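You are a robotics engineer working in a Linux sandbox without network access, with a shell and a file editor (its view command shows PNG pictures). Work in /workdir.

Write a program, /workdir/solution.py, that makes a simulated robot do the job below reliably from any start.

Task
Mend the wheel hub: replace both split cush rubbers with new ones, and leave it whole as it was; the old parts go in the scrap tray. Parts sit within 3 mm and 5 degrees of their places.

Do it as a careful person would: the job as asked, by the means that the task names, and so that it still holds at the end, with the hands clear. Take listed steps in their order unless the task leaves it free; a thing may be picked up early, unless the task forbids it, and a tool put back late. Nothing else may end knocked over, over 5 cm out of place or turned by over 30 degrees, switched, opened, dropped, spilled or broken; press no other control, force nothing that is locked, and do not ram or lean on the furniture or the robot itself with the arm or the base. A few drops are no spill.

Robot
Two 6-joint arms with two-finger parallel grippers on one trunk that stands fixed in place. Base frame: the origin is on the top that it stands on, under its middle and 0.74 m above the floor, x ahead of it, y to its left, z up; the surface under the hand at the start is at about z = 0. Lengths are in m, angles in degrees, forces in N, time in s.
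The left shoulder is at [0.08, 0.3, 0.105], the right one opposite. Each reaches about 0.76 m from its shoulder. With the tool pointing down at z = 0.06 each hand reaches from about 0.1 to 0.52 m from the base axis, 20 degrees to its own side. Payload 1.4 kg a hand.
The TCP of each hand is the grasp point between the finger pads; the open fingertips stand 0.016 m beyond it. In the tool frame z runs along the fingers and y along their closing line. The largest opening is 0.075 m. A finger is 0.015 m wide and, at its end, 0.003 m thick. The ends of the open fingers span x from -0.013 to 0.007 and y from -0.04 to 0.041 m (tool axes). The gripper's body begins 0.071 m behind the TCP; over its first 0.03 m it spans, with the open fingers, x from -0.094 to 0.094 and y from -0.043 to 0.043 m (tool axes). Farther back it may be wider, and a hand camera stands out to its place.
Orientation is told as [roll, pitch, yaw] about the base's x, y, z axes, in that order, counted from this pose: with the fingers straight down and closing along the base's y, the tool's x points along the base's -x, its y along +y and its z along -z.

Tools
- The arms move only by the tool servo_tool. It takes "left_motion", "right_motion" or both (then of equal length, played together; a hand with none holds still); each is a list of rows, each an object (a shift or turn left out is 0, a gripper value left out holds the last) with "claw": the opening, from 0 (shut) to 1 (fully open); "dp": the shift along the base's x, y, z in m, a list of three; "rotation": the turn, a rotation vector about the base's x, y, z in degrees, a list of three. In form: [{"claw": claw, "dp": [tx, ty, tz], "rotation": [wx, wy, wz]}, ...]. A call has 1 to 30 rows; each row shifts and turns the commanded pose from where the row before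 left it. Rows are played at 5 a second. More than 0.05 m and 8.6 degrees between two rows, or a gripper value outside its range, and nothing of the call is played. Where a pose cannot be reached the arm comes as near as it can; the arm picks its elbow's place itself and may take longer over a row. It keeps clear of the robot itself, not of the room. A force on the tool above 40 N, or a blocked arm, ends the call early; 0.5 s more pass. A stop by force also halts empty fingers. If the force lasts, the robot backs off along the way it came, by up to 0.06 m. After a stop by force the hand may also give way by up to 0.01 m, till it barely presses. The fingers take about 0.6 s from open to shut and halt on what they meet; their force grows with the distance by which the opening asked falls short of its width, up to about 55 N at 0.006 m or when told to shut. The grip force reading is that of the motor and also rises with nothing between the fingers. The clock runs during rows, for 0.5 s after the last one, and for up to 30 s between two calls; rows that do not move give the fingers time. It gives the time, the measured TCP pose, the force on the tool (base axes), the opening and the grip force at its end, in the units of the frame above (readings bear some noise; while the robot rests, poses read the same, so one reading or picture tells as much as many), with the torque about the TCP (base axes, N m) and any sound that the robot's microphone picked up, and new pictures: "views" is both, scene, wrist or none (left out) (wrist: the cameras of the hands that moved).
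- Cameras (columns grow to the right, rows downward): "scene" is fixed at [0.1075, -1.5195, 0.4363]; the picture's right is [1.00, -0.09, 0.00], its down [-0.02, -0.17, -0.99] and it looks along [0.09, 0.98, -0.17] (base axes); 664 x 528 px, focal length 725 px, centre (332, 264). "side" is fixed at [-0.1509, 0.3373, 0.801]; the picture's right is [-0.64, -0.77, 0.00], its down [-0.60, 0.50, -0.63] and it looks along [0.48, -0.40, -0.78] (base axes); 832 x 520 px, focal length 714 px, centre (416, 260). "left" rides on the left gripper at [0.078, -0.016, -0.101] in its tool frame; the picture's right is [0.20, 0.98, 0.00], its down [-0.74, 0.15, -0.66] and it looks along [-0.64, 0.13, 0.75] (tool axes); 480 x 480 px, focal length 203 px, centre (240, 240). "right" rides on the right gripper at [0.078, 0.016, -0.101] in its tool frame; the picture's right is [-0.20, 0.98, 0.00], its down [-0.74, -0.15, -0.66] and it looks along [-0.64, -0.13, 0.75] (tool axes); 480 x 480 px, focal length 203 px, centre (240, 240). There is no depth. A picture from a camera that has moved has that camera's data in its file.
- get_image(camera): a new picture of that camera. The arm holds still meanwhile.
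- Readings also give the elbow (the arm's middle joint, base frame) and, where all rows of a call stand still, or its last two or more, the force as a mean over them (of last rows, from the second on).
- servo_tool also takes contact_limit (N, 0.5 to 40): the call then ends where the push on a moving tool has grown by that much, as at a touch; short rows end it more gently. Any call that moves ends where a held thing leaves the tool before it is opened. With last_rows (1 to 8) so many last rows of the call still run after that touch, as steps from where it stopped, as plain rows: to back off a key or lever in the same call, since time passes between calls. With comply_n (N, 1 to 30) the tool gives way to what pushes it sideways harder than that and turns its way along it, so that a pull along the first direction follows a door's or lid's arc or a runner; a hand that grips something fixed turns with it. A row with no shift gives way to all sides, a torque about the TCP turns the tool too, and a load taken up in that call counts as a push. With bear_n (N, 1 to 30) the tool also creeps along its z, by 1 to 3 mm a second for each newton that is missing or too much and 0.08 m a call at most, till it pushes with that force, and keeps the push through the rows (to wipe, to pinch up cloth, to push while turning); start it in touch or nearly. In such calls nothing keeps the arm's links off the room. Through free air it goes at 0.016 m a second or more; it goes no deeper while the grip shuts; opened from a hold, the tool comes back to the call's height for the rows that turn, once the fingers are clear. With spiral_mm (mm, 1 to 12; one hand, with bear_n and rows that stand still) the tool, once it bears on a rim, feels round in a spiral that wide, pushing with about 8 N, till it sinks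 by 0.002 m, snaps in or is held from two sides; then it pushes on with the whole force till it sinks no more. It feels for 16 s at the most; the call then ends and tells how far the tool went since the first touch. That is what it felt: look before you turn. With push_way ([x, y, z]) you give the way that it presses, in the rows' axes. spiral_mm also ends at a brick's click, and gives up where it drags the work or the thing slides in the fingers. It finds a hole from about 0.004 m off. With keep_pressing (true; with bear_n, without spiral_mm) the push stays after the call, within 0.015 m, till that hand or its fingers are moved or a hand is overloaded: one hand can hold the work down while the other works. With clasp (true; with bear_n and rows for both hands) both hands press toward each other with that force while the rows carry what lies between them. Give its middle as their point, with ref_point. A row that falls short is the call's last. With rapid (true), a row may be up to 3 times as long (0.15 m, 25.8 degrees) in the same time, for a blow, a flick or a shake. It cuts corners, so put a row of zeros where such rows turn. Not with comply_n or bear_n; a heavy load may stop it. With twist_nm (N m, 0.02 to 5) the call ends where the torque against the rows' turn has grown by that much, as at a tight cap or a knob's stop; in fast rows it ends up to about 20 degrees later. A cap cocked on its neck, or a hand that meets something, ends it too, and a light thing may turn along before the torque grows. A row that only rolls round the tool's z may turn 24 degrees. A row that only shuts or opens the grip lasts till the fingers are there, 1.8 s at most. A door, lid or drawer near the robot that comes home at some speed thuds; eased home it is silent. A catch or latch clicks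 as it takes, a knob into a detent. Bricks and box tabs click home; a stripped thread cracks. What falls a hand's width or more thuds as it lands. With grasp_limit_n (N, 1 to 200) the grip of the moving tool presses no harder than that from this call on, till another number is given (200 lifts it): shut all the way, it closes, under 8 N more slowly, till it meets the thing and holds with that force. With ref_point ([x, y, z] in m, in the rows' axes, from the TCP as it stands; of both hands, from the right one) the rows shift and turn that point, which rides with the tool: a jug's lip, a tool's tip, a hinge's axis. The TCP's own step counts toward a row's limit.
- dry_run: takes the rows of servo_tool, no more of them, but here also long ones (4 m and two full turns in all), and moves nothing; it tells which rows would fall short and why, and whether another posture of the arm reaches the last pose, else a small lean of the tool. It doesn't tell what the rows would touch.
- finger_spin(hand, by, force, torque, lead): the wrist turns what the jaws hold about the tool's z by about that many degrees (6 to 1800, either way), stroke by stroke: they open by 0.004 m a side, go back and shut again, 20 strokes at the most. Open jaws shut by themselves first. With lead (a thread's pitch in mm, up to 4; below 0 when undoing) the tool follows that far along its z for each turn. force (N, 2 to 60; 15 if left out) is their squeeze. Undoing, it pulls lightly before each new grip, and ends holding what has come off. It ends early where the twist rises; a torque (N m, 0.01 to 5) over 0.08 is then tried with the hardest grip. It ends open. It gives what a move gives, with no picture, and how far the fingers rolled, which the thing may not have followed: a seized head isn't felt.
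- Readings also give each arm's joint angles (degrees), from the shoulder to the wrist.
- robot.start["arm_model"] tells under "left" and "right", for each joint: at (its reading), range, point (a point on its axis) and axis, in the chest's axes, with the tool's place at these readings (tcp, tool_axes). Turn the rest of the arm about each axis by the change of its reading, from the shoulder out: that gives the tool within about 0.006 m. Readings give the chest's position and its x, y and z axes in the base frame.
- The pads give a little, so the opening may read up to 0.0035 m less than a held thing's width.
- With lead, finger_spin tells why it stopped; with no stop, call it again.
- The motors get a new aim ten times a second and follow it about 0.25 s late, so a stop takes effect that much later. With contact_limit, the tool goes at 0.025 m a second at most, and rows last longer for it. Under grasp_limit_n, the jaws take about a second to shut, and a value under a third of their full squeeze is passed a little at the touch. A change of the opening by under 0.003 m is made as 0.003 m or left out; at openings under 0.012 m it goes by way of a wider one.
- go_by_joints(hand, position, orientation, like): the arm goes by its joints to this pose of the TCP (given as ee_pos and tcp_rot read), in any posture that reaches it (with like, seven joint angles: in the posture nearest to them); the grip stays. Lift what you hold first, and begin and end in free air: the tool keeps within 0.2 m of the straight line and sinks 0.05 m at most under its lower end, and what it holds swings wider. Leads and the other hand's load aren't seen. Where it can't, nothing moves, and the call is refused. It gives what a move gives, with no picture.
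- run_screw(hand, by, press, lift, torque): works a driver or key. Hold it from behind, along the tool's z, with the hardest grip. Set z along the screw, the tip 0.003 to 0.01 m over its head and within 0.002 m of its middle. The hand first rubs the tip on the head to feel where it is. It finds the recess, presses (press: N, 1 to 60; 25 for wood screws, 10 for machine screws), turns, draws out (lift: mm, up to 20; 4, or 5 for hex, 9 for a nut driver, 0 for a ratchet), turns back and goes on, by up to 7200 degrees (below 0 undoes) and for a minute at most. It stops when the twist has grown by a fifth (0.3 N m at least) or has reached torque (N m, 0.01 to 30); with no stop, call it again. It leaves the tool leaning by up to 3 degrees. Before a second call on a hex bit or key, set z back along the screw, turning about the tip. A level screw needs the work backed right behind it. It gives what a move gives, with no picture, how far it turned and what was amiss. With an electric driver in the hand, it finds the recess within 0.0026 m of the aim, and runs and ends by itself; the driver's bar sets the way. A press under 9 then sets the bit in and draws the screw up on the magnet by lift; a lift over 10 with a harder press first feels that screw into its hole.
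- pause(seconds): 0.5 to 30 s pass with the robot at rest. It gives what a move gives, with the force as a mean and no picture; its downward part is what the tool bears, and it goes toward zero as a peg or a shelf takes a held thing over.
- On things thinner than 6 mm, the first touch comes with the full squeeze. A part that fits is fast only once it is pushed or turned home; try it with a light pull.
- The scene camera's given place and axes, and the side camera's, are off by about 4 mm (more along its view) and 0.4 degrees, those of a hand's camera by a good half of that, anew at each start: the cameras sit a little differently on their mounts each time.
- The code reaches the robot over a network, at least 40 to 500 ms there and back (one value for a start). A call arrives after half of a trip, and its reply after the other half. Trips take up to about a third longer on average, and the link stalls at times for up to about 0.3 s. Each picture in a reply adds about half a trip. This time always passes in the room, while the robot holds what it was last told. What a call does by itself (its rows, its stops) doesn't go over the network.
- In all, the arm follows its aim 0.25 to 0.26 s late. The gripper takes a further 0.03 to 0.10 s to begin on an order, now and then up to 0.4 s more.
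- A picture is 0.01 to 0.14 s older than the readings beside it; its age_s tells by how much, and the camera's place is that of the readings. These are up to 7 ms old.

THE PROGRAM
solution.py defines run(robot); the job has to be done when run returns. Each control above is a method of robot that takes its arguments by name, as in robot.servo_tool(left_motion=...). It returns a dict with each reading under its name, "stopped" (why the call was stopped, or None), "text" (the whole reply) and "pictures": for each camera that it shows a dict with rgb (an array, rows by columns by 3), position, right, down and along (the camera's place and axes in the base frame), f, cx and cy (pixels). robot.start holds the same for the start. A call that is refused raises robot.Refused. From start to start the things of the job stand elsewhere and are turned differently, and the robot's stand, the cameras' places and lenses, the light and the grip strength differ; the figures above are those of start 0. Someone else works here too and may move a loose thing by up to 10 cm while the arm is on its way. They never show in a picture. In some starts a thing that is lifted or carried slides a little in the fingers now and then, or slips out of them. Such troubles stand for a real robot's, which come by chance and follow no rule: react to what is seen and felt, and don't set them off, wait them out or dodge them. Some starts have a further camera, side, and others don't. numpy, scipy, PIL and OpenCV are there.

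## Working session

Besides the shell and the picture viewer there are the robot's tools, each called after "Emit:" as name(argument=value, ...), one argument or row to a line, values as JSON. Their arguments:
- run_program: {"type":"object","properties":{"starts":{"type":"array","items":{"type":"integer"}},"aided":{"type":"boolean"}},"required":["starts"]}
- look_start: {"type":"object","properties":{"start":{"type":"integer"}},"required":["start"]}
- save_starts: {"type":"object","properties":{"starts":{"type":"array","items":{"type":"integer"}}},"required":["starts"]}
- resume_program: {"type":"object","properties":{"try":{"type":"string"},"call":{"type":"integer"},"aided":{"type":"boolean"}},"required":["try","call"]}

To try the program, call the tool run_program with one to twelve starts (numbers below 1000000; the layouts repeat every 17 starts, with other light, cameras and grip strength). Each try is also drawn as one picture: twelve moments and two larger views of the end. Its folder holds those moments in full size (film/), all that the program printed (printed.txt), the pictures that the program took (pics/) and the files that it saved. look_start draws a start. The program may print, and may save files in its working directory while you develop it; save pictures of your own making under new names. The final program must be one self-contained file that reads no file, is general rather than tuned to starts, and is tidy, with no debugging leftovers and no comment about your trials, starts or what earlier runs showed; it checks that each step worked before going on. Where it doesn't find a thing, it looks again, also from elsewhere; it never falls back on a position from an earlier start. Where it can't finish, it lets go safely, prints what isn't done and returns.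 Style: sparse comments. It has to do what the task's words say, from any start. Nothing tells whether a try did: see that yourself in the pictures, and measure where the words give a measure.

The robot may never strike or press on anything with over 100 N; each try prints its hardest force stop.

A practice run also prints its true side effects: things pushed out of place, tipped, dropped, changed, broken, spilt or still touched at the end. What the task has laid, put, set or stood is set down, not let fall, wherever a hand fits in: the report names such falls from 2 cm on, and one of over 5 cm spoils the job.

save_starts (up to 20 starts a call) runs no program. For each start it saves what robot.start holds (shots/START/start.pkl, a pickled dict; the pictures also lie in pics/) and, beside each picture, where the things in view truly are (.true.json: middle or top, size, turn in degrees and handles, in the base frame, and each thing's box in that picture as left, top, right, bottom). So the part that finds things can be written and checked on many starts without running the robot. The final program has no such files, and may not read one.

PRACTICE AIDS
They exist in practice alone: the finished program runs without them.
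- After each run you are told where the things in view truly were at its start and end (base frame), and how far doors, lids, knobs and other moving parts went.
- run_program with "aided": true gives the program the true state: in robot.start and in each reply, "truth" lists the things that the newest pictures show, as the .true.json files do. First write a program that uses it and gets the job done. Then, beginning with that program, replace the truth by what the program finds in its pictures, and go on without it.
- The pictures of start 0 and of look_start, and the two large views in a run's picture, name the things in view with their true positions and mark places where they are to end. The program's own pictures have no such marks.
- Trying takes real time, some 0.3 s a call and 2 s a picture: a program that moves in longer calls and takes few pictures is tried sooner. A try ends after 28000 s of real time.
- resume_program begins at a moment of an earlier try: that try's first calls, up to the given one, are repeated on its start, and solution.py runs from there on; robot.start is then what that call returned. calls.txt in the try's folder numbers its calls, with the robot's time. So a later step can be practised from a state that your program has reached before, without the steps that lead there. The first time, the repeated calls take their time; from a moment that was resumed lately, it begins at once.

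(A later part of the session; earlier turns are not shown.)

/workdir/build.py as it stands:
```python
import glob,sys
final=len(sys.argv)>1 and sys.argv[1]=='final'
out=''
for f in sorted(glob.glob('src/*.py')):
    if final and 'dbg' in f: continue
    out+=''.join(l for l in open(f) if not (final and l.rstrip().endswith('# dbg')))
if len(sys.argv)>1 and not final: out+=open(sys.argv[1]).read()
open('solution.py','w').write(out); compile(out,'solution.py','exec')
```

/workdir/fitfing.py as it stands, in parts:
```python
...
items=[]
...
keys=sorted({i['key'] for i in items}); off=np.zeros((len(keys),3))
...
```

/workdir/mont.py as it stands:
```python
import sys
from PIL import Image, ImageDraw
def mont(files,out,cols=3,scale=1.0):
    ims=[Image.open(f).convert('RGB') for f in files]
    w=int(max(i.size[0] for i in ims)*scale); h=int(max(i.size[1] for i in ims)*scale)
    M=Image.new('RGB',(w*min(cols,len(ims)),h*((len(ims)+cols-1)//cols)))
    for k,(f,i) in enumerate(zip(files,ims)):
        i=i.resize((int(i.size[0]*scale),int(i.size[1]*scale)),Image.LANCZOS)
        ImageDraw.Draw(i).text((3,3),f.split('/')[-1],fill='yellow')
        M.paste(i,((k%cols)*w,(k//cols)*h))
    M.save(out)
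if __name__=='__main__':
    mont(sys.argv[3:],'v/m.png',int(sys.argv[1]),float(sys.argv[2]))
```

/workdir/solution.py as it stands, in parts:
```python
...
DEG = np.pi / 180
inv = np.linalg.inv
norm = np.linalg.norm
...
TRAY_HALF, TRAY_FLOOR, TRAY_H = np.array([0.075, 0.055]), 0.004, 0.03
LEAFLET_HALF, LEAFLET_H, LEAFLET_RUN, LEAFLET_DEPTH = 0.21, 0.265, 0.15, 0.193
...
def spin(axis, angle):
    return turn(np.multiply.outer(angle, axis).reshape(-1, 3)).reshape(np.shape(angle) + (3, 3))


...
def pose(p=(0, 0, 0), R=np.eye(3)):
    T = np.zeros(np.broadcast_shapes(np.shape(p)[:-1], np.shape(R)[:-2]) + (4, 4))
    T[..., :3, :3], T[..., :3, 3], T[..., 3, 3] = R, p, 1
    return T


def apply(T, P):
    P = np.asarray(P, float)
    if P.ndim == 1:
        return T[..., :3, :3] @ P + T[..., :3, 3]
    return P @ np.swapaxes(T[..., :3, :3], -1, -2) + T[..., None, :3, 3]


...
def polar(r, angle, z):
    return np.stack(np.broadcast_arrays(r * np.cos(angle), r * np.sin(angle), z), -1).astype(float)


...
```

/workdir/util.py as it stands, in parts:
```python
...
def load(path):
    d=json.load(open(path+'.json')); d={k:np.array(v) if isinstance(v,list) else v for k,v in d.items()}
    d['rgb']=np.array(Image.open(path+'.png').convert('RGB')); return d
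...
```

View /workdir/start0/pics/000_side.png

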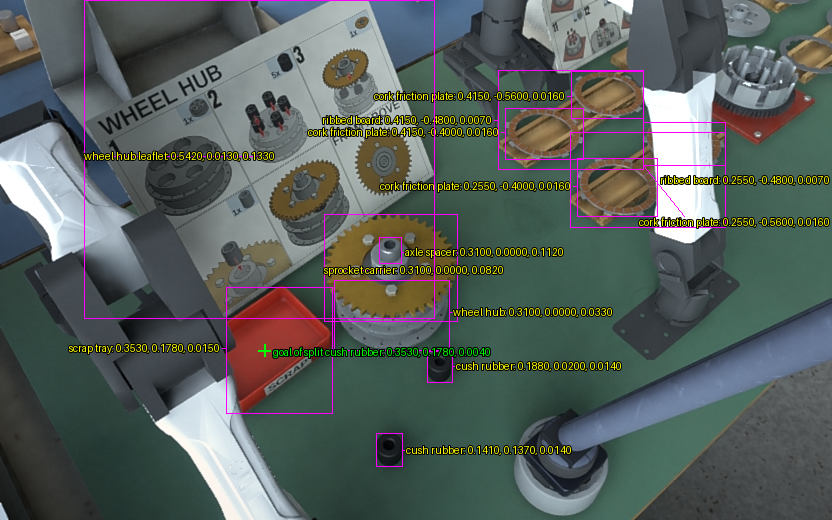

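View /workdir/start0/pics/000_scene.png

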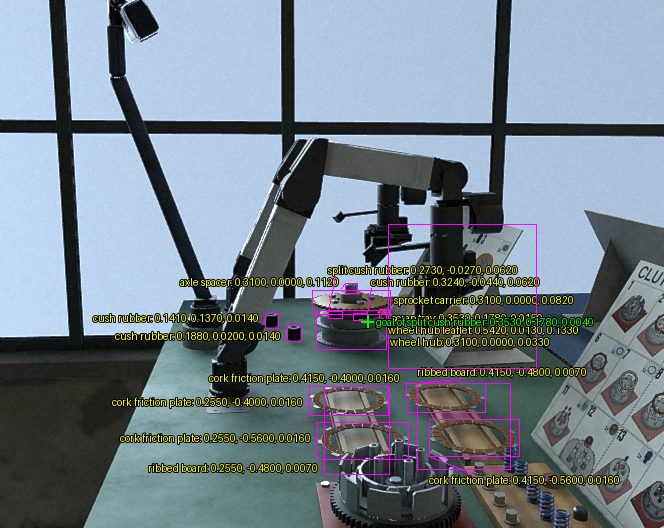

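```bash
cd /workdir; ls runs/004_start0 runs/004_start0/pics; cat runs/004_start0/printed.txt | cut -c1-260; cat shots/0/pics/000_side.true.json | python3 -c "
import json,sys
d=json.load(sys.stdin)
for t in (d if isinstance(d,list) else d.get('things',d)): print(t)
"
```

```text
runs/004_start0:
calls.txt
film
film.png
log.pkl
pics
printed.txt
solution.py

runs/004_start0/pics:
000_left.json
000_left.png
000_right.json
000_right.png
000_scene.json
000_scene.png
000_side.json
000_side.png
003_right.json
003_right.png
004_right.json
004_right.png
006_right.json
006_right.png
007_right.json
007_right.png
008_right.json
008_right.png
033_right.json
033_right.png
034_right.json
034_right.png
036_right.json
036_right.png
037_right.json
037_right.png
038_left.json
038_left.png
040_left.json
040_left.png
041_left.json
041_left.png
042_left.json
042_left.png
043_left.json
043_left.png
043_scene.json
043_scene.png
044_side.json
044_side.png
go right t 1.9 [0.3279, -0.15, 0.1501] [0.2, -9.9, 30.2] F [3.0, 1.4, 1.2] T [0.06, 0.0, 0.02] w 0.075 0.1 None 
go right t 3.7 [0.3123, 0.0001, 0.1547] [-0.2, -10.1, 49.8] F [-3.3, -4.0, -2.3] T [0.05, -0.03, 0.0] w 0.064 0.1 None 
go right t 4.5 [0.3104, -0.0006, 0.1242] [-0.2, -9.8, 49.8] F [1.3, 2.1, 1.9] T [-0.05, 0.05, -0.03] w 0.064 0.2 None 
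go right t 5.3 [0.3087, -0.0009, 0.1142] [0.5, -10.4, 50.1] F [2.9, 1.6, 14.2] T [0.19, 0.29, 0.0] w 0.064 0.0 None 
shut right t 7.0 [0.3119, -0.0038, 0.113] [-0.4, -10.3, 50.1] F [1.6, -5.1, 6.4] T [0.33, 0.32, 0.01] w 0.0464 54.8 None 
lift right t 9.2 [0.3098, -0.0006, 0.1563] [0.0, -9.7, 49.9] F [-2.0, -3.3, -8.8] T [-0.02, 0.0, 0.01] w 0.0462 53.2 None 
      sprocke [0.306, 0.003, 0.123] -89.0 2
go right t 11.2 [0.289, -0.199, 0.1552] [0.3, -9.9, 25.1] F [4.1, 2.4, -4.0] T [-0.04, 0.01, -0.04] w 0.0462 54.5 None 
      sprocke [0.287, -0.197, 0.125] -114.0 1
-z30 right t 12.1 [0.2884, -0.2014, 0.1266] [0.5, -9.9, 25.1] F [3.6, 0.8, -5.1] T [-0.02, 0.06, 0.04] w 0.0462 53.9 None 
zero right t 12.8 [0.2884, -0.2016, 0.1265] [0.5, -9.9, 25.1] F [1.4, 1.1, -6.1] T [-0.01, 0.03, -0.01] w 0.0462 53.4 None 
zero right t 13.6 [0.2884, -0.2016, 0.1265] [0.5, -9.9, 25.1] F [0.9, 0.9, -6.2] T [-0.03, -0.01, -0.01] w 0.0462 53.6 None 
-z1 right t 14.4 [0.2886, -0.2008, 0.1254] [0.5, -9.9, 25.2] F [0.4, -0.5, -5.6] T [-0.05, 0.03, -0.02] w 0.0462 53.7 None 
-z1 right t 15.2 [0.2877, -0.2003, 0.1247] [0.5, -9.9, 25.2] F [1.6, 0.5, -5.5] T [-0.03, 0.04, 0.02] w 0.0462 53.5 None 
-z1 right t 16.0 [0.2879, -0.2003, 0.1238] [0.5, -9.9, 25.2] F [1.0, 0.6, -6.3] T [-0.02, 0.07, 0.06] w 0.0462 53.9 None 
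+z3 right t 16.8 [0.2886, -0.1994, 0.1258] [0.5, -10.0, 25.2] F [-1.8, -2.2, -7.3] T [0.03, 0.01, 0.03] w 0.0462 53.4 None 
+z3 right t 17.5 [0.2877, -0.1989, 0.1292] [0.4, -9.9, 25.4] F [-1.3, -1.0, -7.9] T [-0.01, 0.03, 0.05] w 0.0462 53.3 None 
+z3 right t 18.4 [0.2878, -0.1991, 0.1319] [0.4, -9.9, 25.3] F [-3.7, -2.3, -10.3] T [0.06, -0.01, 0.04] w 0.0462 53.7 None 
+x2 right t 19.2 [0.2895, -0.1996, 0.132] [0.4, -10.0, 25.1] F [-2.0, -0.5, -8.1] T [0.02, 0.0, -0.02] w 0.0462 53.5 None 
+x2 right t 20.0 [0.2915, -0.1992, 0.1316] [0.4, -9.9, 25.1] F [-2.5, -0.7, -7.1] T [0.01, 0.02, -0.01] w 0.0462 53.6 None 
+x2 right t 20.8 [0.2924, -0.1988, 0.1315] [0.4, -9.8, 25.1] F [-2.8, -0.2, -7.0] T [0.01, 0.05, -0.02] w 0.0462 53.5 None 
+y2 right t 21.6 [0.2931, -0.1973, 0.1324] [0.4, -9.9, 25.3] F [-4.7, -2.9, -8.8] T [0.0, 0.04, 0.01] w 0.0462 53.3 None 
+y2 right t 22.4 [0.2929, -0.1952, 0.1322] [0.4, -9.9, 25.4] F [-0.2, -0.3, -5.7] T [0.03, 0.01, 0.06] w 0.0462 53.4 None 
+y2 right t 23.1 [0.2932, -0.193, 0.1322] [0.4, -9.8, 25.4] F [-1.2, -0.8, -6.8] T [0.03, 0.02, 0.04] w 0.0462 53.6 None 
+z10 right t 23.9 [0.2946, -0.193, 0.1414] [0.4, -10.0, 25.3] F [-2.5, -1.6, -7.8] T [0.04, 0.03, 0.01] w 0.0462 53.8 None 
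+z10 right t 24.7 [0.2944, -0.1924, 0.1515] [0.4, -10.0, 25.3] F [-2.2, -1.5, -9.2] T [0.05, 0.02, 0.05] w 0.0462 53.5 None 
+z10still right t 27.5 [0.294, -0.1926, 0.1613] [0.4, -10.0, 25.4] F [-1.5, -0.6, -8.0] T [0.01, 0.03, -0.01] w 0.0462 53.0 None 
+x10still right t 30.3 [0.3046, -0.1938, 0.1611] [0.3, -9.8, 25.1] F [-1.7, -0.6, -8.5] T [0.01, 0.07, -0.02] w 0.0462 53.6 None 
yaw2 right t 31.1 [0.3053, -0.1937, 0.1618] [0.5, -9.9, 27.0] F [-1.7, -0.5, -8.5] T [-0.01, 0.0, -0.02] w 0.0462 53.7 None 
go right t 32.3 [0.2892, -0.2015, 0.0749] [0.0, -9.7, 25.4] F [1.9, 1.1, -4.7] T [0.0, 0.09, 0.0] w 0.0462 53.4 None 
      sprocke [0.287, -0.199, 0.044] -113.0 1
down right t 34.0 [0.2877, -0.1993, 0.0567] [0.1, -10.1, 25.4] F [2.4, -1.4, -0.7] T [0.16, 0.13, 0.0] w 0.0462 53.6 stopped in row 6 (right hand): the force on the tool changed by as much as was asked; the commanded pose now lies on the row's line, as far alo
      sprocke [0.287, -0.198, 0.026] -113.0 0
time: 34.0
left_ee_pos: [0.3983, 0.2981, 0.1287]
left_tcp_rot: [-0.2, -0.1, 0.1]
left_force: [-0.2, -0.2, 0.2]
left_wrist_torque: [0.0, -0.01, -0.03]
left_gripper_width: 0.075
left_grasp_force: 0.1
le
open right t 35.7 [0.2894, -0.1982, 0.0565] [0.1, -10.3, 25.4] F [-1.2, -1.0, -0.3] T [0.01, 0.05, 0.0] w 0.0642 0.1 None 
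      sprocke [0.287, -0.198, 0.026] -114.0 0
up right t 36.9 [0.2886, -0.1977, 0.1353] [0.0, -10.5, 25.5] F [-0.9, -0.8, -3.2] T [0.05, -0.04, 0.02] w 0.0642 0.0 None 
go left t 39.1 [0.2697, 0.1, 0.1513] [-0.3, -10.0, -40.0] F [1.8, -1.5, 0.4] T [-0.04, 0.01, -0.05] w 0.075 0.1 None 
go left t 40.8 [0.3222, -0.0035, 0.1479] [0.3, -6.1, -48.4] F [-2.6, 3.5, -1.9] T [-0.01, -0.04, 0.03] w 0.075 0.1 None 
go left t 42.4 [0.3272, 0.0421, 0.1285] [0.3, 0.4, -18.6] F [3.3, -2.5, 1.4] T [0.0, 0.01, -0.03] w 0.041 0.0 None 
go left t 43.2 [0.3231, 0.045, 0.0999] [-0.1, 0.0, -17.8] F [3.7, -2.7, 1.5] T [0.01, 0.02, -0.03] w 0.041 0.0 None 
      cush ru [0.356, 0.0, 0.062] -90.0 0; cush ru [0.188, 0.02, 0.014] -129.0 0; cush ru [0.273, 0.027, 0.062] -90.0 0; cush ru [0.141, 0.137, 0.014] -176.0 0; cush ru [0.324, -0.044, 0.062] -90.0 0; sprocke [0.287, -0.198, 0.026] -114.0 0; axle sp [0.287, -0
rel left t 44.1 [0.3229, 0.0452, 0.1] [0.0, 0.0, -17.8] F [2.3, -2.2, 1.1] T [0.03, 0.02, -0.03] w 0.041 0.1 None 
{'name': 'cush rubber', 'centre': [0.188, 0.02, 0.014], 'size': [0.03, 0.03, 0.028], 'yaw': -129.0, 'tilt': 0, 'foot_top_z': [0.0, 0.028], 'box': [427, 351, 452, 382]}
{'name': 'cush rubber', 'centre': [0.141, 0.137, 0.014], 'size': [0.03, 0.03, 0.028], 'yaw': -176.0, 'tilt': 0, 'foot_top_z': [0.0, 0.028], 'box': [376, 433, 402, 466]}
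{'name': 'cush rubber', 'centre': [0.324, -0.044, 0.062], 'size': [0.03, 0.03, 0.028], 'yaw': -90.0, 'tilt': 0, 'foot_top_z': [0.048, 0.076]}
{'name': 'sprocket carrier', 'centre': [0.31, 0.0, 0.082], 'size': [0.169, 0.169, 0.052], 'yaw': -90.0, 'tilt': 0, 'foot_top_z': [0.056, 0.108], 'box': [324, 214, 457, 321]}
{'name': 'axle spacer', 'centre': [0.31, 0.0, 0.112], 'size': [0.026, 0.026, 0.028], 'yaw': -90.0, 'tilt': 0, 'foot_top_z': [0.098, 0.126], 'box': [379, 237, 401, 263]}
{'name': 'split cush rubber', 'centre': [0.273, -0.027, 0.062], 'size': [0.03, 0.03, 0.028], 'yaw': -90.0, 'tilt': 0, 'foot_top_z': [0.048, 0.076]}
{'name': 'scrap tray', 'top': [0.353, 0.178, 0.004], 'size': [0.144, 0.104], 'yaw': -86.0}
{'name': 'cork friction plate', 'centre': [0.415, -0.4, 0.016], 'size': [0.129, 0.129, 0.003], 'yaw': -12.0, 'tilt': 0, 'foot_top_z': [0.014, 0.017], 'box': [505, 108, 583, 159]}
{'name': 'scrap tray', 'centre': [0.353, 0.178, 0.015], 'size': [0.15, 0.11, 0.03], 'yaw': -86.0, 'tilt': 0, 'foot_top_z': [0.0, 0.03], 'box': [226, 287, 332, 413]}
{'name': 'cork friction plate', 'centre': [0.255, -0.4, 0.016], 'size': [0.129, 0.129, 0.003], 'yaw': -64.0, 'tilt': 0, 'foot_top_z': [0.014, 0.017], 'box': [577, 158, 657, 216]}
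{'name': 'ribbed board', 'centre': [0.415, -0.48, 0.007], 'size': [0.3, 0.068, 0.014], 'yaw': -90.0, 'tilt': 0, 'foot_top_z': [0.0, 0.014], 'box': [498, 70, 643, 169]}
{'name': 'ribbed board', 'centre': [0.255, -0.48, 0.007], 'size': [0.3, 0.068, 0.014], 'yaw': -90.0, 'tilt': 0, 'foot_top_z': [0.0, 0.014], 'box': [570, 132, 725, 227]}
{'name': 'cork friction plate', 'centre': [0.415, -0.56, 0.016], 'size': [0.129, 0.129, 0.003], 'yaw': -38.0, 'tilt': 0, 'foot_top_z': [0.014, 0.017], 'box': [571, 71, 643, 118]}
{'name': 'wheel hub leaflet', 'centre': [0.542, 0.013, 0.133], 'size': [0.42, 0.193, 0.265], 'yaw': -86.0, 'tilt': 0, 'foot_top_z': [0.0, 0.265], 'box': [84, 0, 434, 318]}
{'name': 'cork friction plate', 'centre': [0.255, -0.56, 0.016], 'size': [0.129, 0.129, 0.003], 'yaw': -90.0, 'tilt': 0, 'foot_top_z': [0.014, 0.017], 'box': [643, 122, 725, 165]}
{'name': 'wheel hub', 'centre': [0.31, 0.0, 0.033], 'size': [0.152, 0.152, 0.066], 'yaw': -90.0, 'tilt': 0, 'foot_top_z': [0.0, 0.066], 'box': [334, 280, 449, 350]}
```

```bash
cd /workdir; python3 mont.py 3 1 runs/004_start0/pics/003_right.png runs/004_start0/pics/006_right.png runs/004_start0/pics/007_right.png runs/004_start0/pics/038_left.png runs/004_start0/pics/040_left.png runs/004_start0/pics/042_left.png; cat runs/004_start0/solution.py | tail -50; cat runs/004_start0/calls.txt | head -20
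```

```text
    def pose(s,h): return np.array(s.last[h+'_ee_pos']),rot(s.last[h+'_tcp_rot'])
    def note(s,tag,h,rep):
        s.last=rep; s.log.append((tag,h,rep))
        print(tag,h,'t',rep['time'],rep[h+'_ee_pos'],rep[h+'_tcp_rot'],'F',rep[h+'_force'],'T',rep[h+'_wrist_torque'],'w',rep[h+'_gripper_width'],rep[h+'_grasp_force'],rep['stopped'],rep.get('sound',''))
    def rows(s,h,dp,rv=(0,0,0),n=None,claw=None,still=0,step=0.03):
        dp=np.array(dp,float); rv=np.array(rv,float)
        n=n or int(max(1,np.ceil(np.linalg.norm(dp)/step),np.ceil(np.linalg.norm(rv)/7)))
        rows=[{'dp':list(dp/n),'rotation':list(rv/n)} for _ in range(n)]+[{'dp':[0,0,0]} for _ in range(still)]
        if claw is not None:
            for r in rows: r['claw']=claw
        return rows
    def rel(s,h,dp,rv=(0,0,0),n=None,claw=None,still=0,tag='rel',step=0.03,**kw):
        rep=s.r.servo_tool(**{h+'_motion':s.rows(h,dp,rv,n,claw,still,step)},**kw)
        s.note(tag,h,rep); return rep
    def go(s,h,p,rpy,tag='go',**kw):
        p0,Rm=s.pose(h)
        return s.rel(h,np.array(p)-p0,Rot.from_matrix(rot(rpy)@Rm.T).as_rotvec(degrees=True),tag=tag,**kw)
    def save(s,name='log.pkl'): pickle.dump(s.log,open(name,'wb'))
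def tr(x,names=('cush','carrier','spacer','wheel hub')):
    print('      '+'; '.join(f"{t['name'][:7]} {t['centre']} {t['yaw']} {t['tilt']}" for t in x.last.get('truth',[]) if any(k in t['name'] for k in names) and 'leaflet' not in t['name']))
def run(robot):
    x=X(robot); h='right'; g='left'
    x.go(h,[0.33,-0.15,0.15],[0,-10,30])
    x.go(h,[0.31,0.0,0.155],[0,-10,50],claw=0.85)
    x.go(h,[0.31,0.0,0.125],[0,-10,50],views='wrist')
    x.go(h,[0.31,0.0,0.109],[0,-10,50],views='wrist')
    x.rel(h,[0,0,0],claw=0,still=3,views='wrist',tag='shut')
    x.rel(h,[0,0,0.05],n=6,still=2,tag='lift',views='wrist'); tr(x,['carrier'])
    x.go(h,[0.29,-0.2,0.155],[0,-10,25],views='wrist'); tr(x,['carrier'])
    x.rel(h,[0,0,-0.03],tag='-z30')
    x.rel(h,[0,0,0],tag='zero'); x.rel(h,[0,0,0],tag='zero')
    for i in range(3): x.rel(h,[0,0,-0.001],tag='-z1')
    for i in range(3): x.rel(h,[0,0,0.003],tag='+z3')
    for i in range(3): x.rel(h,[0.002,0,0],tag='+x2')
    for i in range(3): x.rel(h,[0,0.002,0],tag='+y2')
    for i in range(2): x.rel(h,[0,0,0.01],tag='+z10')
    x.rel(h,[0,0,0.01],tag='+z10still',still=10)
    x.rel(h,[0.01,0,0],tag='+x10still',still=10)
    x.rel(h,[0,0,0],[0,0,2],tag='yaw2')
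    x.go(h,[0.29,-0.2,0.075],[0,-10,25],views='wrist'); tr(x,['carrier'])
    r=x.rel(h,[0,0,-0.04],n=8,tag='down',contact_limit=4,views='wrist'); tr(x,['carrier']); print(r['text'][:200])
    x.rel(h,[0,0,0],claw=0.85,still=3,tag='open',views='wrist'); tr(x,['carrier'])
    x.rel(h,[0,0,0.08],tag='up',views='wrist')
    x.go(g,[0.27,0.1,0.15],[0,-10,-40],views='wrist')
    x.go(g,[0.33,-0.02,0.15],[0,-5,-50],views='wrist')
    x.go(g,[0.326,0.044,0.13],[0,0,-18],views='wrist',claw=0.55)
    x.go(g,[0.324,0.044,0.10],[0,0,-18],views='wrist'); tr(x)
    x.rel(g,[0,0,0],views='both')
    robot.get_image(camera='side')
    x.save()
1 1.9 s servo_tool
2 3.7 s servo_tool
3 4.5 s servo_tool
4 5.3 s servo_tool
5 7.0 s servo_tool
6 9.2 s servo_tool
7 11.2 s servo_tool
8 12.1 s servo_tool
9 12.8 s servo_tool
10 13.6 s servo_tool
11 14.4 s servo_tool
12 15.2 s servo_tool
13 16.0 s servo_tool
14 16.8 s servo_tool
15 17.5 s servo_tool
16 18.4 s servo_tool
17 19.2 s servo_tool
18 20.0 s servo_tool
19 20.8 s servo_tool
20 21.6 s servo_tool
```

View /workdir/v/m.png

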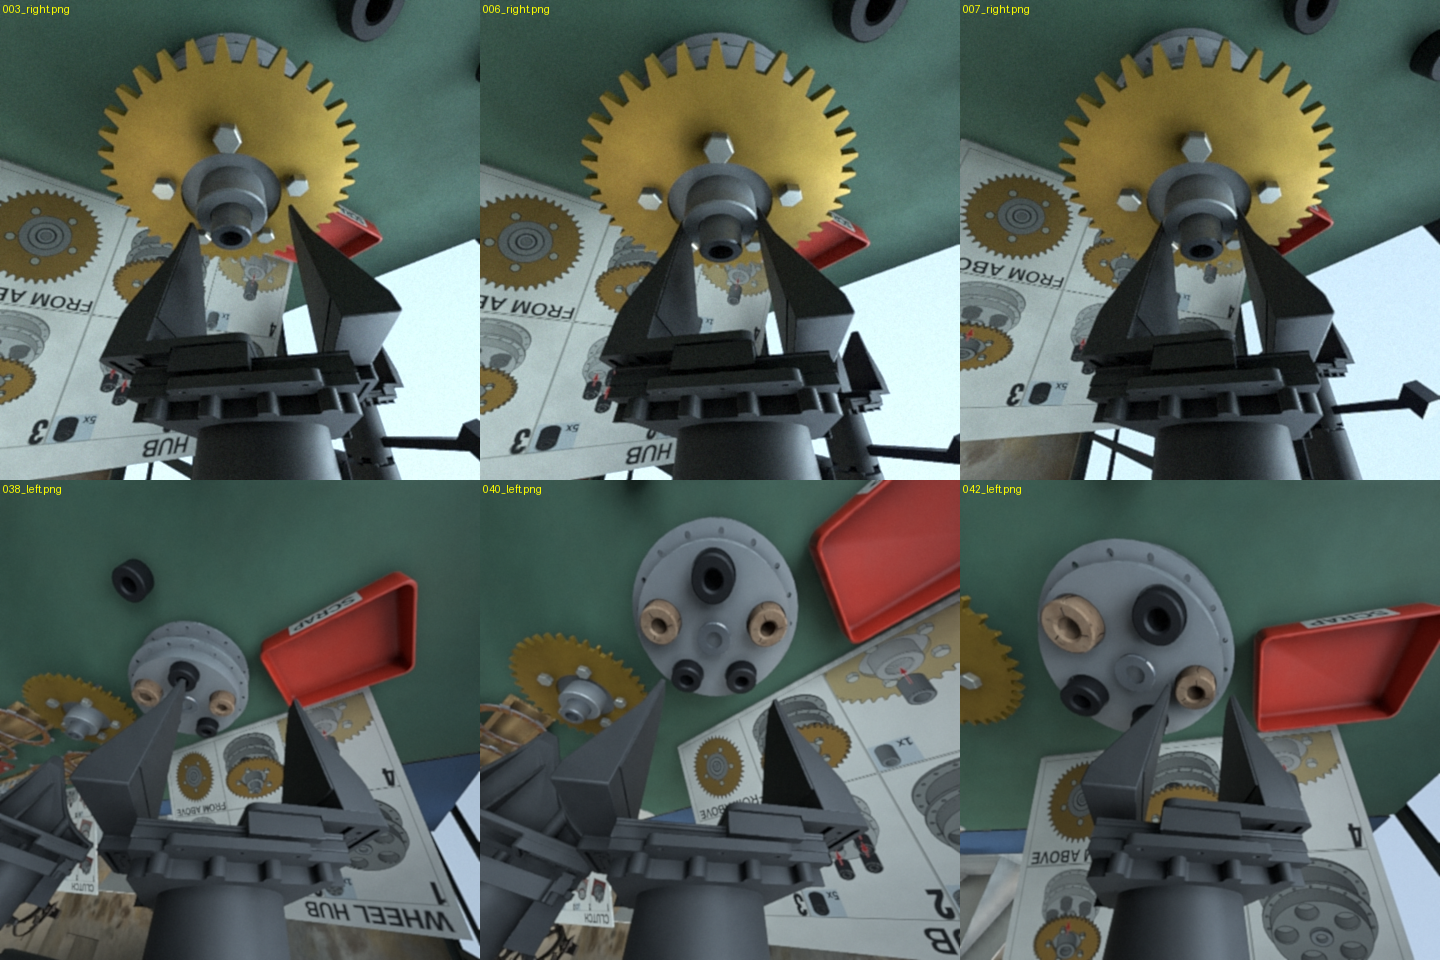

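```bash
cd /workdir; cat > src/4_kinematics.py <<'EOF'


JOINT_RANGE = np.array([(-148, 173), (-88, 118), (2, 175), (-88, 88), (2, 178), (-118, 118)]) * DEG
SHOULDER, UPPER_ARM, FOREARM = np.array([0.02, 0, 0.105]), 0.264, np.array([-0.06, 0, 0.245])
WRIST_LINK, TCP_OFFSET, DOWN = 0.074, np.array([0.044, 0, 0.1663]), np.diag([-1.0, 1, -1])


def arm_base(side):
    return np.array([0.06, 0.3 * side, 0])


def arm_frames(side, q):
    """The frames of upper arm, forearm, wrist and tool."""
    q = np.moveaxis(q, -1, 0)
    upper = pose(arm_base(side), spin(Z, -side * q[0])) @ pose(SHOULDER, spin(Y, q[1]))
    fore = upper @ pose(Z * UPPER_ARM, spin(Y, q[2]))
    wrist = fore @ pose(FOREARM, spin(Y, q[3]))
    hand = wrist @ pose(Z * WRIST_LINK, spin(X, side * (np.pi / 2 - q[4])) @ spin(Z, -side * q[5]))
    return upper, fore, wrist, hand @ pose(TCP_OFFSET)


def tool_pose(side, q):
    return arm_frames(side, q)[3]


def joints_for(side, T):
    """Joint angles for a tool pose; out of reach, the elbow's angle is out of its range."""
    x, y, z = np.moveaxis(apply(T, -TCP_OFFSET) - arm_base(side), -1, 0)
    azimuth = np.arctan2(y, x)
    R = spin(Z, -azimuth) @ T[..., :3, :3]
    pitch = np.arctan2(R[..., 0, 2], R[..., 2, 2]) % (2 * np.pi)
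    out = np.hypot(x, y) - SHOULDER[0] - WRIST_LINK * np.sin(pitch)
    up = z - SHOULDER[2] - WRIST_LINK * np.cos(pitch)
    fore = norm(FOREARM)
    cosine = (out ** 2 + up ** 2 - UPPER_ARM ** 2 - fore ** 2) / (2 * UPPER_ARM * fore)
    bend = np.arccos(np.clip(cosine, -1, 1))
    shoulder = np.arctan2(out, up) - np.arctan2(fore * np.sin(bend), UPPER_ARM + fore * np.cos(bend))
    elbow = np.where(cosine < 0.97, bend - np.arctan2(FOREARM[0], FOREARM[2]), 0)
    return np.stack([-side * azimuth, shoulder, elbow, pitch - shoulder - elbow,
                     np.pi / 2 + side * np.arcsin(np.clip(R[..., 1, 2], -1, 1)),
                     -side * np.arctan2(R[..., 1, 0], R[..., 1, 1])], -1)


def joint_margin(q):
    return np.minimum(q - JOINT_RANGE[:, 0], JOINT_RANGE[:, 1] - q).min(-1)


def stance(point, yaw, lean, tool_point=(0, 0, 0)):
    """The tool pose with tool_point at point, the pads upright and the fingers leaning toward yaw."""
    return pose(point, spin(Z, yaw) @ spin(Y, -np.asarray(lean)) @ DOWN) @ pose(-np.asarray(tool_point))


def perch(side, azimuth, reach, height, lean):
    """Joint angles for a pose in free air; the azimuth counts toward the robot's middle."""
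    yaw = -side * azimuth * DEG
    return joints_for(side, stance(arm_base(side) + polar(reach, yaw, height), yaw, lean * DEG))


def hand_balls(side, opening):
    """Balls (x, y, z, radius) that fill the gripper, in the tool frame."""
    w = opening / 2
    half = np.array([(-0.002, w + 0.003, 0.009, 0.008), (-0.005, w + 0.006, -0.01, 0.012),
                     (-0.012, w + 0.01, -0.033, 0.018), (-0.02, w + 0.012, -0.058, 0.02),
                     (-0.062, w + 0.012, -0.06, 0.022), (-0.025, 0.03, -0.085, 0.023), (-0.066, 0.03, -0.085, 0.025)])
    middle = [(-0.044, 0, -0.12, 0.034), (-0.044, 0, -0.165, 0.036), (0.01, 0, -0.128, 0.014),
              (0.045, -0.01 * side, -0.118, 0.014), (0.08, -0.016 * side, -0.105, 0.02)]
    return np.vstack([half, half * (1, -1, 1, 1), middle])


UPPER_BALLS = np.array([(0, 0, z, 0.042) for z in np.linspace(0.06, UPPER_ARM, 5)])
FORE_BALLS = np.array([(-0.06, 0, z, 0.042) for z in np.linspace(0.04, 0.245, 5)])
WRIST_BALLS = np.array([(0, 0, 0.035, 0.04), (-0.051, 0, 0.07, 0.04)])


def arm_balls(side, q, hand):
    """Centres and radii of the balls that fill the arm, those of the upper arm and forearm first."""
    parts = UPPER_BALLS, FORE_BALLS, WRIST_BALLS, hand
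    centres = [apply(frame, balls[:, :3]) for frame, balls in zip(arm_frames(side, q), parts)]
    return np.concatenate(centres, -2), np.concatenate([balls[:, 3] for balls in parts])


def outside(*excess):
    """Signed distance from a convex body, given how far a point exceeds its bounds."""
    excess = np.array(np.broadcast_arrays(*excess))
    return norm(np.maximum(excess, 0), axis=0) + np.minimum(excess.max(0), 0)


def to_post(P, centre, radius, top):
    return outside(norm(P[..., :2] - centre[:2], axis=-1) - radius, P[..., 2] - top)


def to_rod(P, a, b, radius):
    share = np.clip(((P - a) * (b - a)).sum(-1, keepdims=True) / ((b - a) ** 2).sum(-1, keepdims=True), 0, 1)
    return norm(P - a - share * (b - a), axis=-1) - radius


def to_tray(P, T):
    x, y, z = np.moveaxis(np.abs(apply(inv(T), P)), -1, 0)
    return outside(np.abs(outside(x - TRAY_HALF[0] + 0.002, y - TRAY_HALF[1] + 0.002)) - 0.003, z - TRAY_H)


def to_leaflet(P, T):
    x, y, z = np.moveaxis(apply(inv(T), P), -1, 0)
    front = (z * LEAFLET_RUN - x * LEAFLET_H) / np.hypot(LEAFLET_RUN, LEAFLET_H)
    return outside(np.max([front, z - LEAFLET_H - 0.01, x - LEAFLET_DEPTH], 0), np.abs(y) - LEAFLET_HALF - 0.01)


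def to_mast(P):
    return np.minimum(to_post(P, 0 * Z, 0.055, 0.1), to_rod(P, 0.08 * Z, np.array([-0.18, 0, 0.56]), 0.025))
EOF
python3 build.py; cat > t_fk.py <<'EOF'
from solution import *
import pickle
for S in range(17):
    st=pickle.load(open(f'shots/{S}/start.pkl','rb'))
    o=[]
    for n,s in (('left',1),('right',-1)):
        T=pose(st[n+'_ee_pos'],Rotation.from_euler('xyz',st[n+'_tcp_rot'],degrees=True).as_matrix()@DOWN)
        q=joints_for(s,T); j=np.delete(st[n+'_joint angles'],2)
        o.append((np.abs(q/DEG-j).max().round(2),np.abs(tool_pose(s,q)-T).max().round(8)))
    print(S,o,st['chest position'],list(st['pictures']))
for tag,h,rep in pickle.load(open('runs/004_start0/log.pkl','rb'))[::5]:
    s=1 if h=='left' else -1
    T=pose(rep[h+'_ee_pos'],Rotation.from_euler('xyz',rep[h+'_tcp_rot'],degrees=True).as_matrix()@DOWN)
    print(joints_for(s,T)/DEG-np.delete(rep[h+'_joint angles'],2))
print(st['arm_model']['right']); print(st['pictures']['left'].keys()); print({k:v for k,v in st['pictures']['left'].items() if k!='rgb'})
for a in [(40,.22,.22,25),(0,.22,.22,25),(-20,.17,.2,20),(40,.2,.15,0),(90,.2,.15,0),(40,.16,.18,10)]: print(a,perch(1,*a)/DEG)
EOF
python3 t_fk.py; cat fitfing.py
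```

```text
0 [(np.float64(0.08), np.float64(0.0)), (np.float64(0.08), np.float64(0.0))] [0.0001, 0.0001, 0.105] ['scene', 'right', 'left', 'side']
1 [(np.float64(0.1), np.float64(0.0)), (np.float64(0.05), np.float64(0.0))] [-0.0, -0.0, 0.1051] ['scene', 'right', 'left', 'side']
2 [(np.float64(0.07), np.float64(0.0)), (np.float64(0.03), np.float64(0.0))] [-0.0001, 0.0002, 0.1052] ['scene', 'right', 'left', 'side']
3 [(np.float64(0.11), np.float64(0.0)), (np.float64(0.05), np.float64(0.0))] [-0.0001, 0.0, 0.105] ['scene', 'right', 'left', 'side']
4 [(np.float64(0.08), np.float64(0.0)), (np.float64(0.11), np.float64(0.0))] [0.0, -0.0001, 0.1049] ['scene', 'right', 'left', 'side']
5 [(np.float64(0.04), np.float64(0.0)), (np.float64(0.05), np.float64(0.0))] [0.0001, -0.0, 0.105] ['scene', 'right', 'left', 'side']
6 [(np.float64(0.06), np.float64(0.0)), (np.float64(0.08), np.float64(0.0))] [-0.0, -0.0, 0.105] ['scene', 'right', 'left', 'side']
7 [(np.float64(0.06), np.float64(0.0)), (np.float64(0.09), np.float64(0.0))] [-0.0001, 0.0001, 0.105] ['scene', 'right', 'left', 'side']
8 [(np.float64(0.09), np.float64(0.0)), (np.float64(0.13), np.float64(0.0))] [-0.0, -0.0, 0.1048] ['scene', 'right', 'left', 'side']
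9 [(np.float64(0.05), np.float64(0.0)), (np.float64(0.04), np.float64(0.0))] [0.0003, -0.0002, 0.1051] ['scene', 'right', 'left', 'side']
10 [(np.float64(0.08), np.float64(0.0)), (np.float64(0.1), np.float64(0.0))] [0.0, -0.0001, 0.1048] ['scene', 'right', 'left', 'side']
11 [(np.float64(0.03), np.float64(0.0)), (np.float64(0.06), np.float64(0.0))] [0.0, 0.0001, 0.1048] ['scene', 'right', 'left', 'side']
12 [(np.float64(0.07), np.float64(0.0)), (np.float64(0.08), np.float64(0.0))] [-0.0001, -0.0, 0.1051] ['scene', 'right', 'left', 'side']
13 [(np.float64(0.02), np.float64(0.0)), (np.float64(0.14), np.float64(0.0))] [-0.0001, 0.0002, 0.1052] ['scene', 'right', 'left', 'side']
14 [(np.float64(0.09), np.float64(0.0)), (np.float64(0.06), np.float64(0.0))] [-0.0, -0.0, 0.1049] ['scene', 'right', 'left', 'side']
15 [(np.float64(0.12), np.float64(0.0)), (np.float64(0.09), np.float64(0.0))] [0.0, 0.0001, 0.1048] ['scene', 'right', 'left', 'side']
16 [(np.float64(0.06), np.float64(0.0)), (np.float64(0.11), np.float64(0.0))] [-0.0, -0.0003, 0.1051] ['scene', 'right', 'left', 'side']
[-0.0146  0.0681 -0.0257  0.0626  0.0256  0.0004]
[-0.0493 -0.0051 -0.0472 -0.0476 -0.0578 -0.0529]
[-0.0593  0.0506 -0.0344  0.0064 -0.0365 -0.0303]
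[ 0.0169  0.0611 -0.0209  0.0744 -0.072  -0.0596]
[ 0.0446 -0.0823  0.05   -0.0557 -0.0329 -0.0353]
[-0.0205  0.0025 -0.0352  0.0459  0.0073  0.1046]
[-0.0227  0.007   0.0365  0.0592  0.059   0.0994]
[ 0.0512 -0.021   0.0142  0.0069  0.1     0.0512]
{'at': [0.22, 24.91, 0.0, 72.8, 82.3, 89.87, 0.4], 'range': [[-148.0, 173.0], [-88.0, 118.0], [0.0, 0.0], [2.0, 175.0], [-88.0, 88.0], [2.0, 178.0], [-118.0, 118.0]], 'point': [[0.06, -0.3, -0.0409], [0.08, -0.2999, 0.0], [0.08, -0.2999, 0.0], [0.1912, -0.2995, 0.2395], [0.442, -0.2985, 0.2661], [0.4815, -0.2984, 0.1921], [0.442, -0.2984, 0.1568]], 'axis': [[0.0, 0.0, 1.0], [-0.0039, 1.0, 0.0], [0.0, 0.0, 0.0], [-0.0039, 1.0, 0.0], [-0.0039, 1.0, 0.0], [-1.0, -0.0039, 0.0001], [-0.0001, 0.0023, -1.0]], 'slides': [False, False, False, False, False, False, False], 'tcp': [0.398, -0.298, 0.0258], 'tool_axes': [[-1.0, 0.0031, 0.0001], [0.0031, 1.0, 0.0023], [-0.0001, 0.0023, -1.0]]}
dict_keys(['position', 'right', 'down', 'along', 'f', 'cx', 'cy', 'age_s', 'rgb'])
{'position': array([0.3202, 0.2821, 0.2146]), 'right': array([-0.2044,  0.9789, -0.0048]), 'down': array([0.7343, 0.1566, 0.6606]), 'along': array([ 0.6474,  0.1315, -0.7508]), 'f': 202.8, 'cx': 240.0, 'cy': 240.0, 'age_s': 0.028}
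(40, 0.22, 0.22, 25) [ 40.     -20.2978  99.765   75.5328  90.      -0.    ]
(0, 0.22, 0.22, 25) [ -0.     -20.2978  99.765   75.5328  90.      -0.    ]
(-20, 0.17, 0.2, 20) [-20.     -27.4551 107.4654  79.9897  90.       0.    ]
(40, 0.2, 0.15, 0) [ 40.      -5.9172 104.5132  81.404   90.       0.    ]
(90, 0.2, 0.15, 0) [ 90.      -5.9172 104.5132  81.404   90.      -0.    ]
(40, 0.16, 0.18, 10) [ 40.     -22.1005 108.638   83.4624  90.       0.    ]
from util import *
from vis import *
from base import rot
from fitdim import draw
from scipy.optimize import least_squares
ZO=np.array([.013,0,-.015,-.03,-.045]); ZI=np.array([.012,0,-.015,-.03])
par=np.r_[.006,.003,.0032,.007,.013,.02,.027,-.008,-.017,-.03,-.042]
def edges(par,w):
    rows=[]
    for y in (-1,1):
        O=np.c_[np.interp(-ZO,[-.016,.047],par[:2]),y*(w/2+par[2:7]),ZO]; I=np.c_[par[7:11],np.full(4,y*w/2),ZI]
        for L in (O,I):
            for a,b in zip(L[:-1],L[1:]):
                for t in (.1,.3,.5,.7,.9): rows.append(np.r_[a+(b-a)*t,unit(b-a),0,0,0,1])
    return np.array(rows)
items=[]
def add(d,h,key):
    v=View(d['pictures'][h]); s=1 if h=='left' else -1
    M=inv(pose(d[h+'_ee_pos'],rot(d[h+'_tcp_rot'])))@v.T
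    M[:3,3]=[.0782,-.0163*s,-.1005]; v.T=M; items.append(dict(v=v,w=d[h+'_gripper_width'],key=key,T=np.eye(4)))
for s in range(17):
    for h in ('left','right'): add(pickle.load(open(f'shots/{s}/start.pkl','rb')),h,(s,h))
for r in ('002','004'):
    for tag,h,rep in pickle.load(open(f'runs/{r}_start0/log.pkl','rb')):
        if h in rep['pictures'] and rep[h+'_grasp_force']<3: add(rep,h,(0,h))
keys=sorted({i['key'] for i in items}); off=np.zeros((len(keys),3))
for it,reach in enumerate((7,7,5,4,3,3,2,2)):
    data=[match(I['v'],pose(off[keys.index(I['key'])]),edges(par,I['w']),reach) for I in items]
    def res(x):
        o=x[11:].reshape(-1,3); out=[]; Es={}
        for I,(goal,n,w,seen) in zip(items,data):
            if I['w'] not in Es: Es[I['w']]=edges(x[:11],I['w'])
            out.append(np.sqrt(w)*((goal-I['v'].project(Es[I['w']][:,:3]+o[keys.index(I['key'])]))*n).sum(1))
        return np.concatenate(out+[o.ravel()*100,o.mean(0)*1e5,(x[:11]-par)*100])
    s=least_squares(res,np.r_[par,off.ravel()],loss='cauchy',f_scale=.15*reach,x_scale=.001,max_nfev=8); par=s.x[:11]; off=s.x[11:].reshape(-1,3)
print(par.round(4).tolist(),np.median(abs(s.fun))); print('std mm',(off.std(0)*1000).round(2),'max',(abs(off).max(0)*1000).round(1),'L/R mean',(off[::2].mean(0)*1000).round(2)); print((off[:6]*1000).round(1))
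ims=[]
for j in (2,7,39,42):
    I=items[j]; T=pose(off[keys.index(I['key'])]); E=edges(par,I['w']); goal,n,w,seen=match(I['v'],T,E,2); r=((goal-I['v'].project(apply(T,E[:,:3])))*n).sum(1)
    ims.append(draw(I['v'],T,(E,goal,n,w*(abs(r)<.6),seen,r),(70,185,400,345)))
sv(np.vstack([np.hstack(ims[:2]),np.hstack(ims[2:])]))
```

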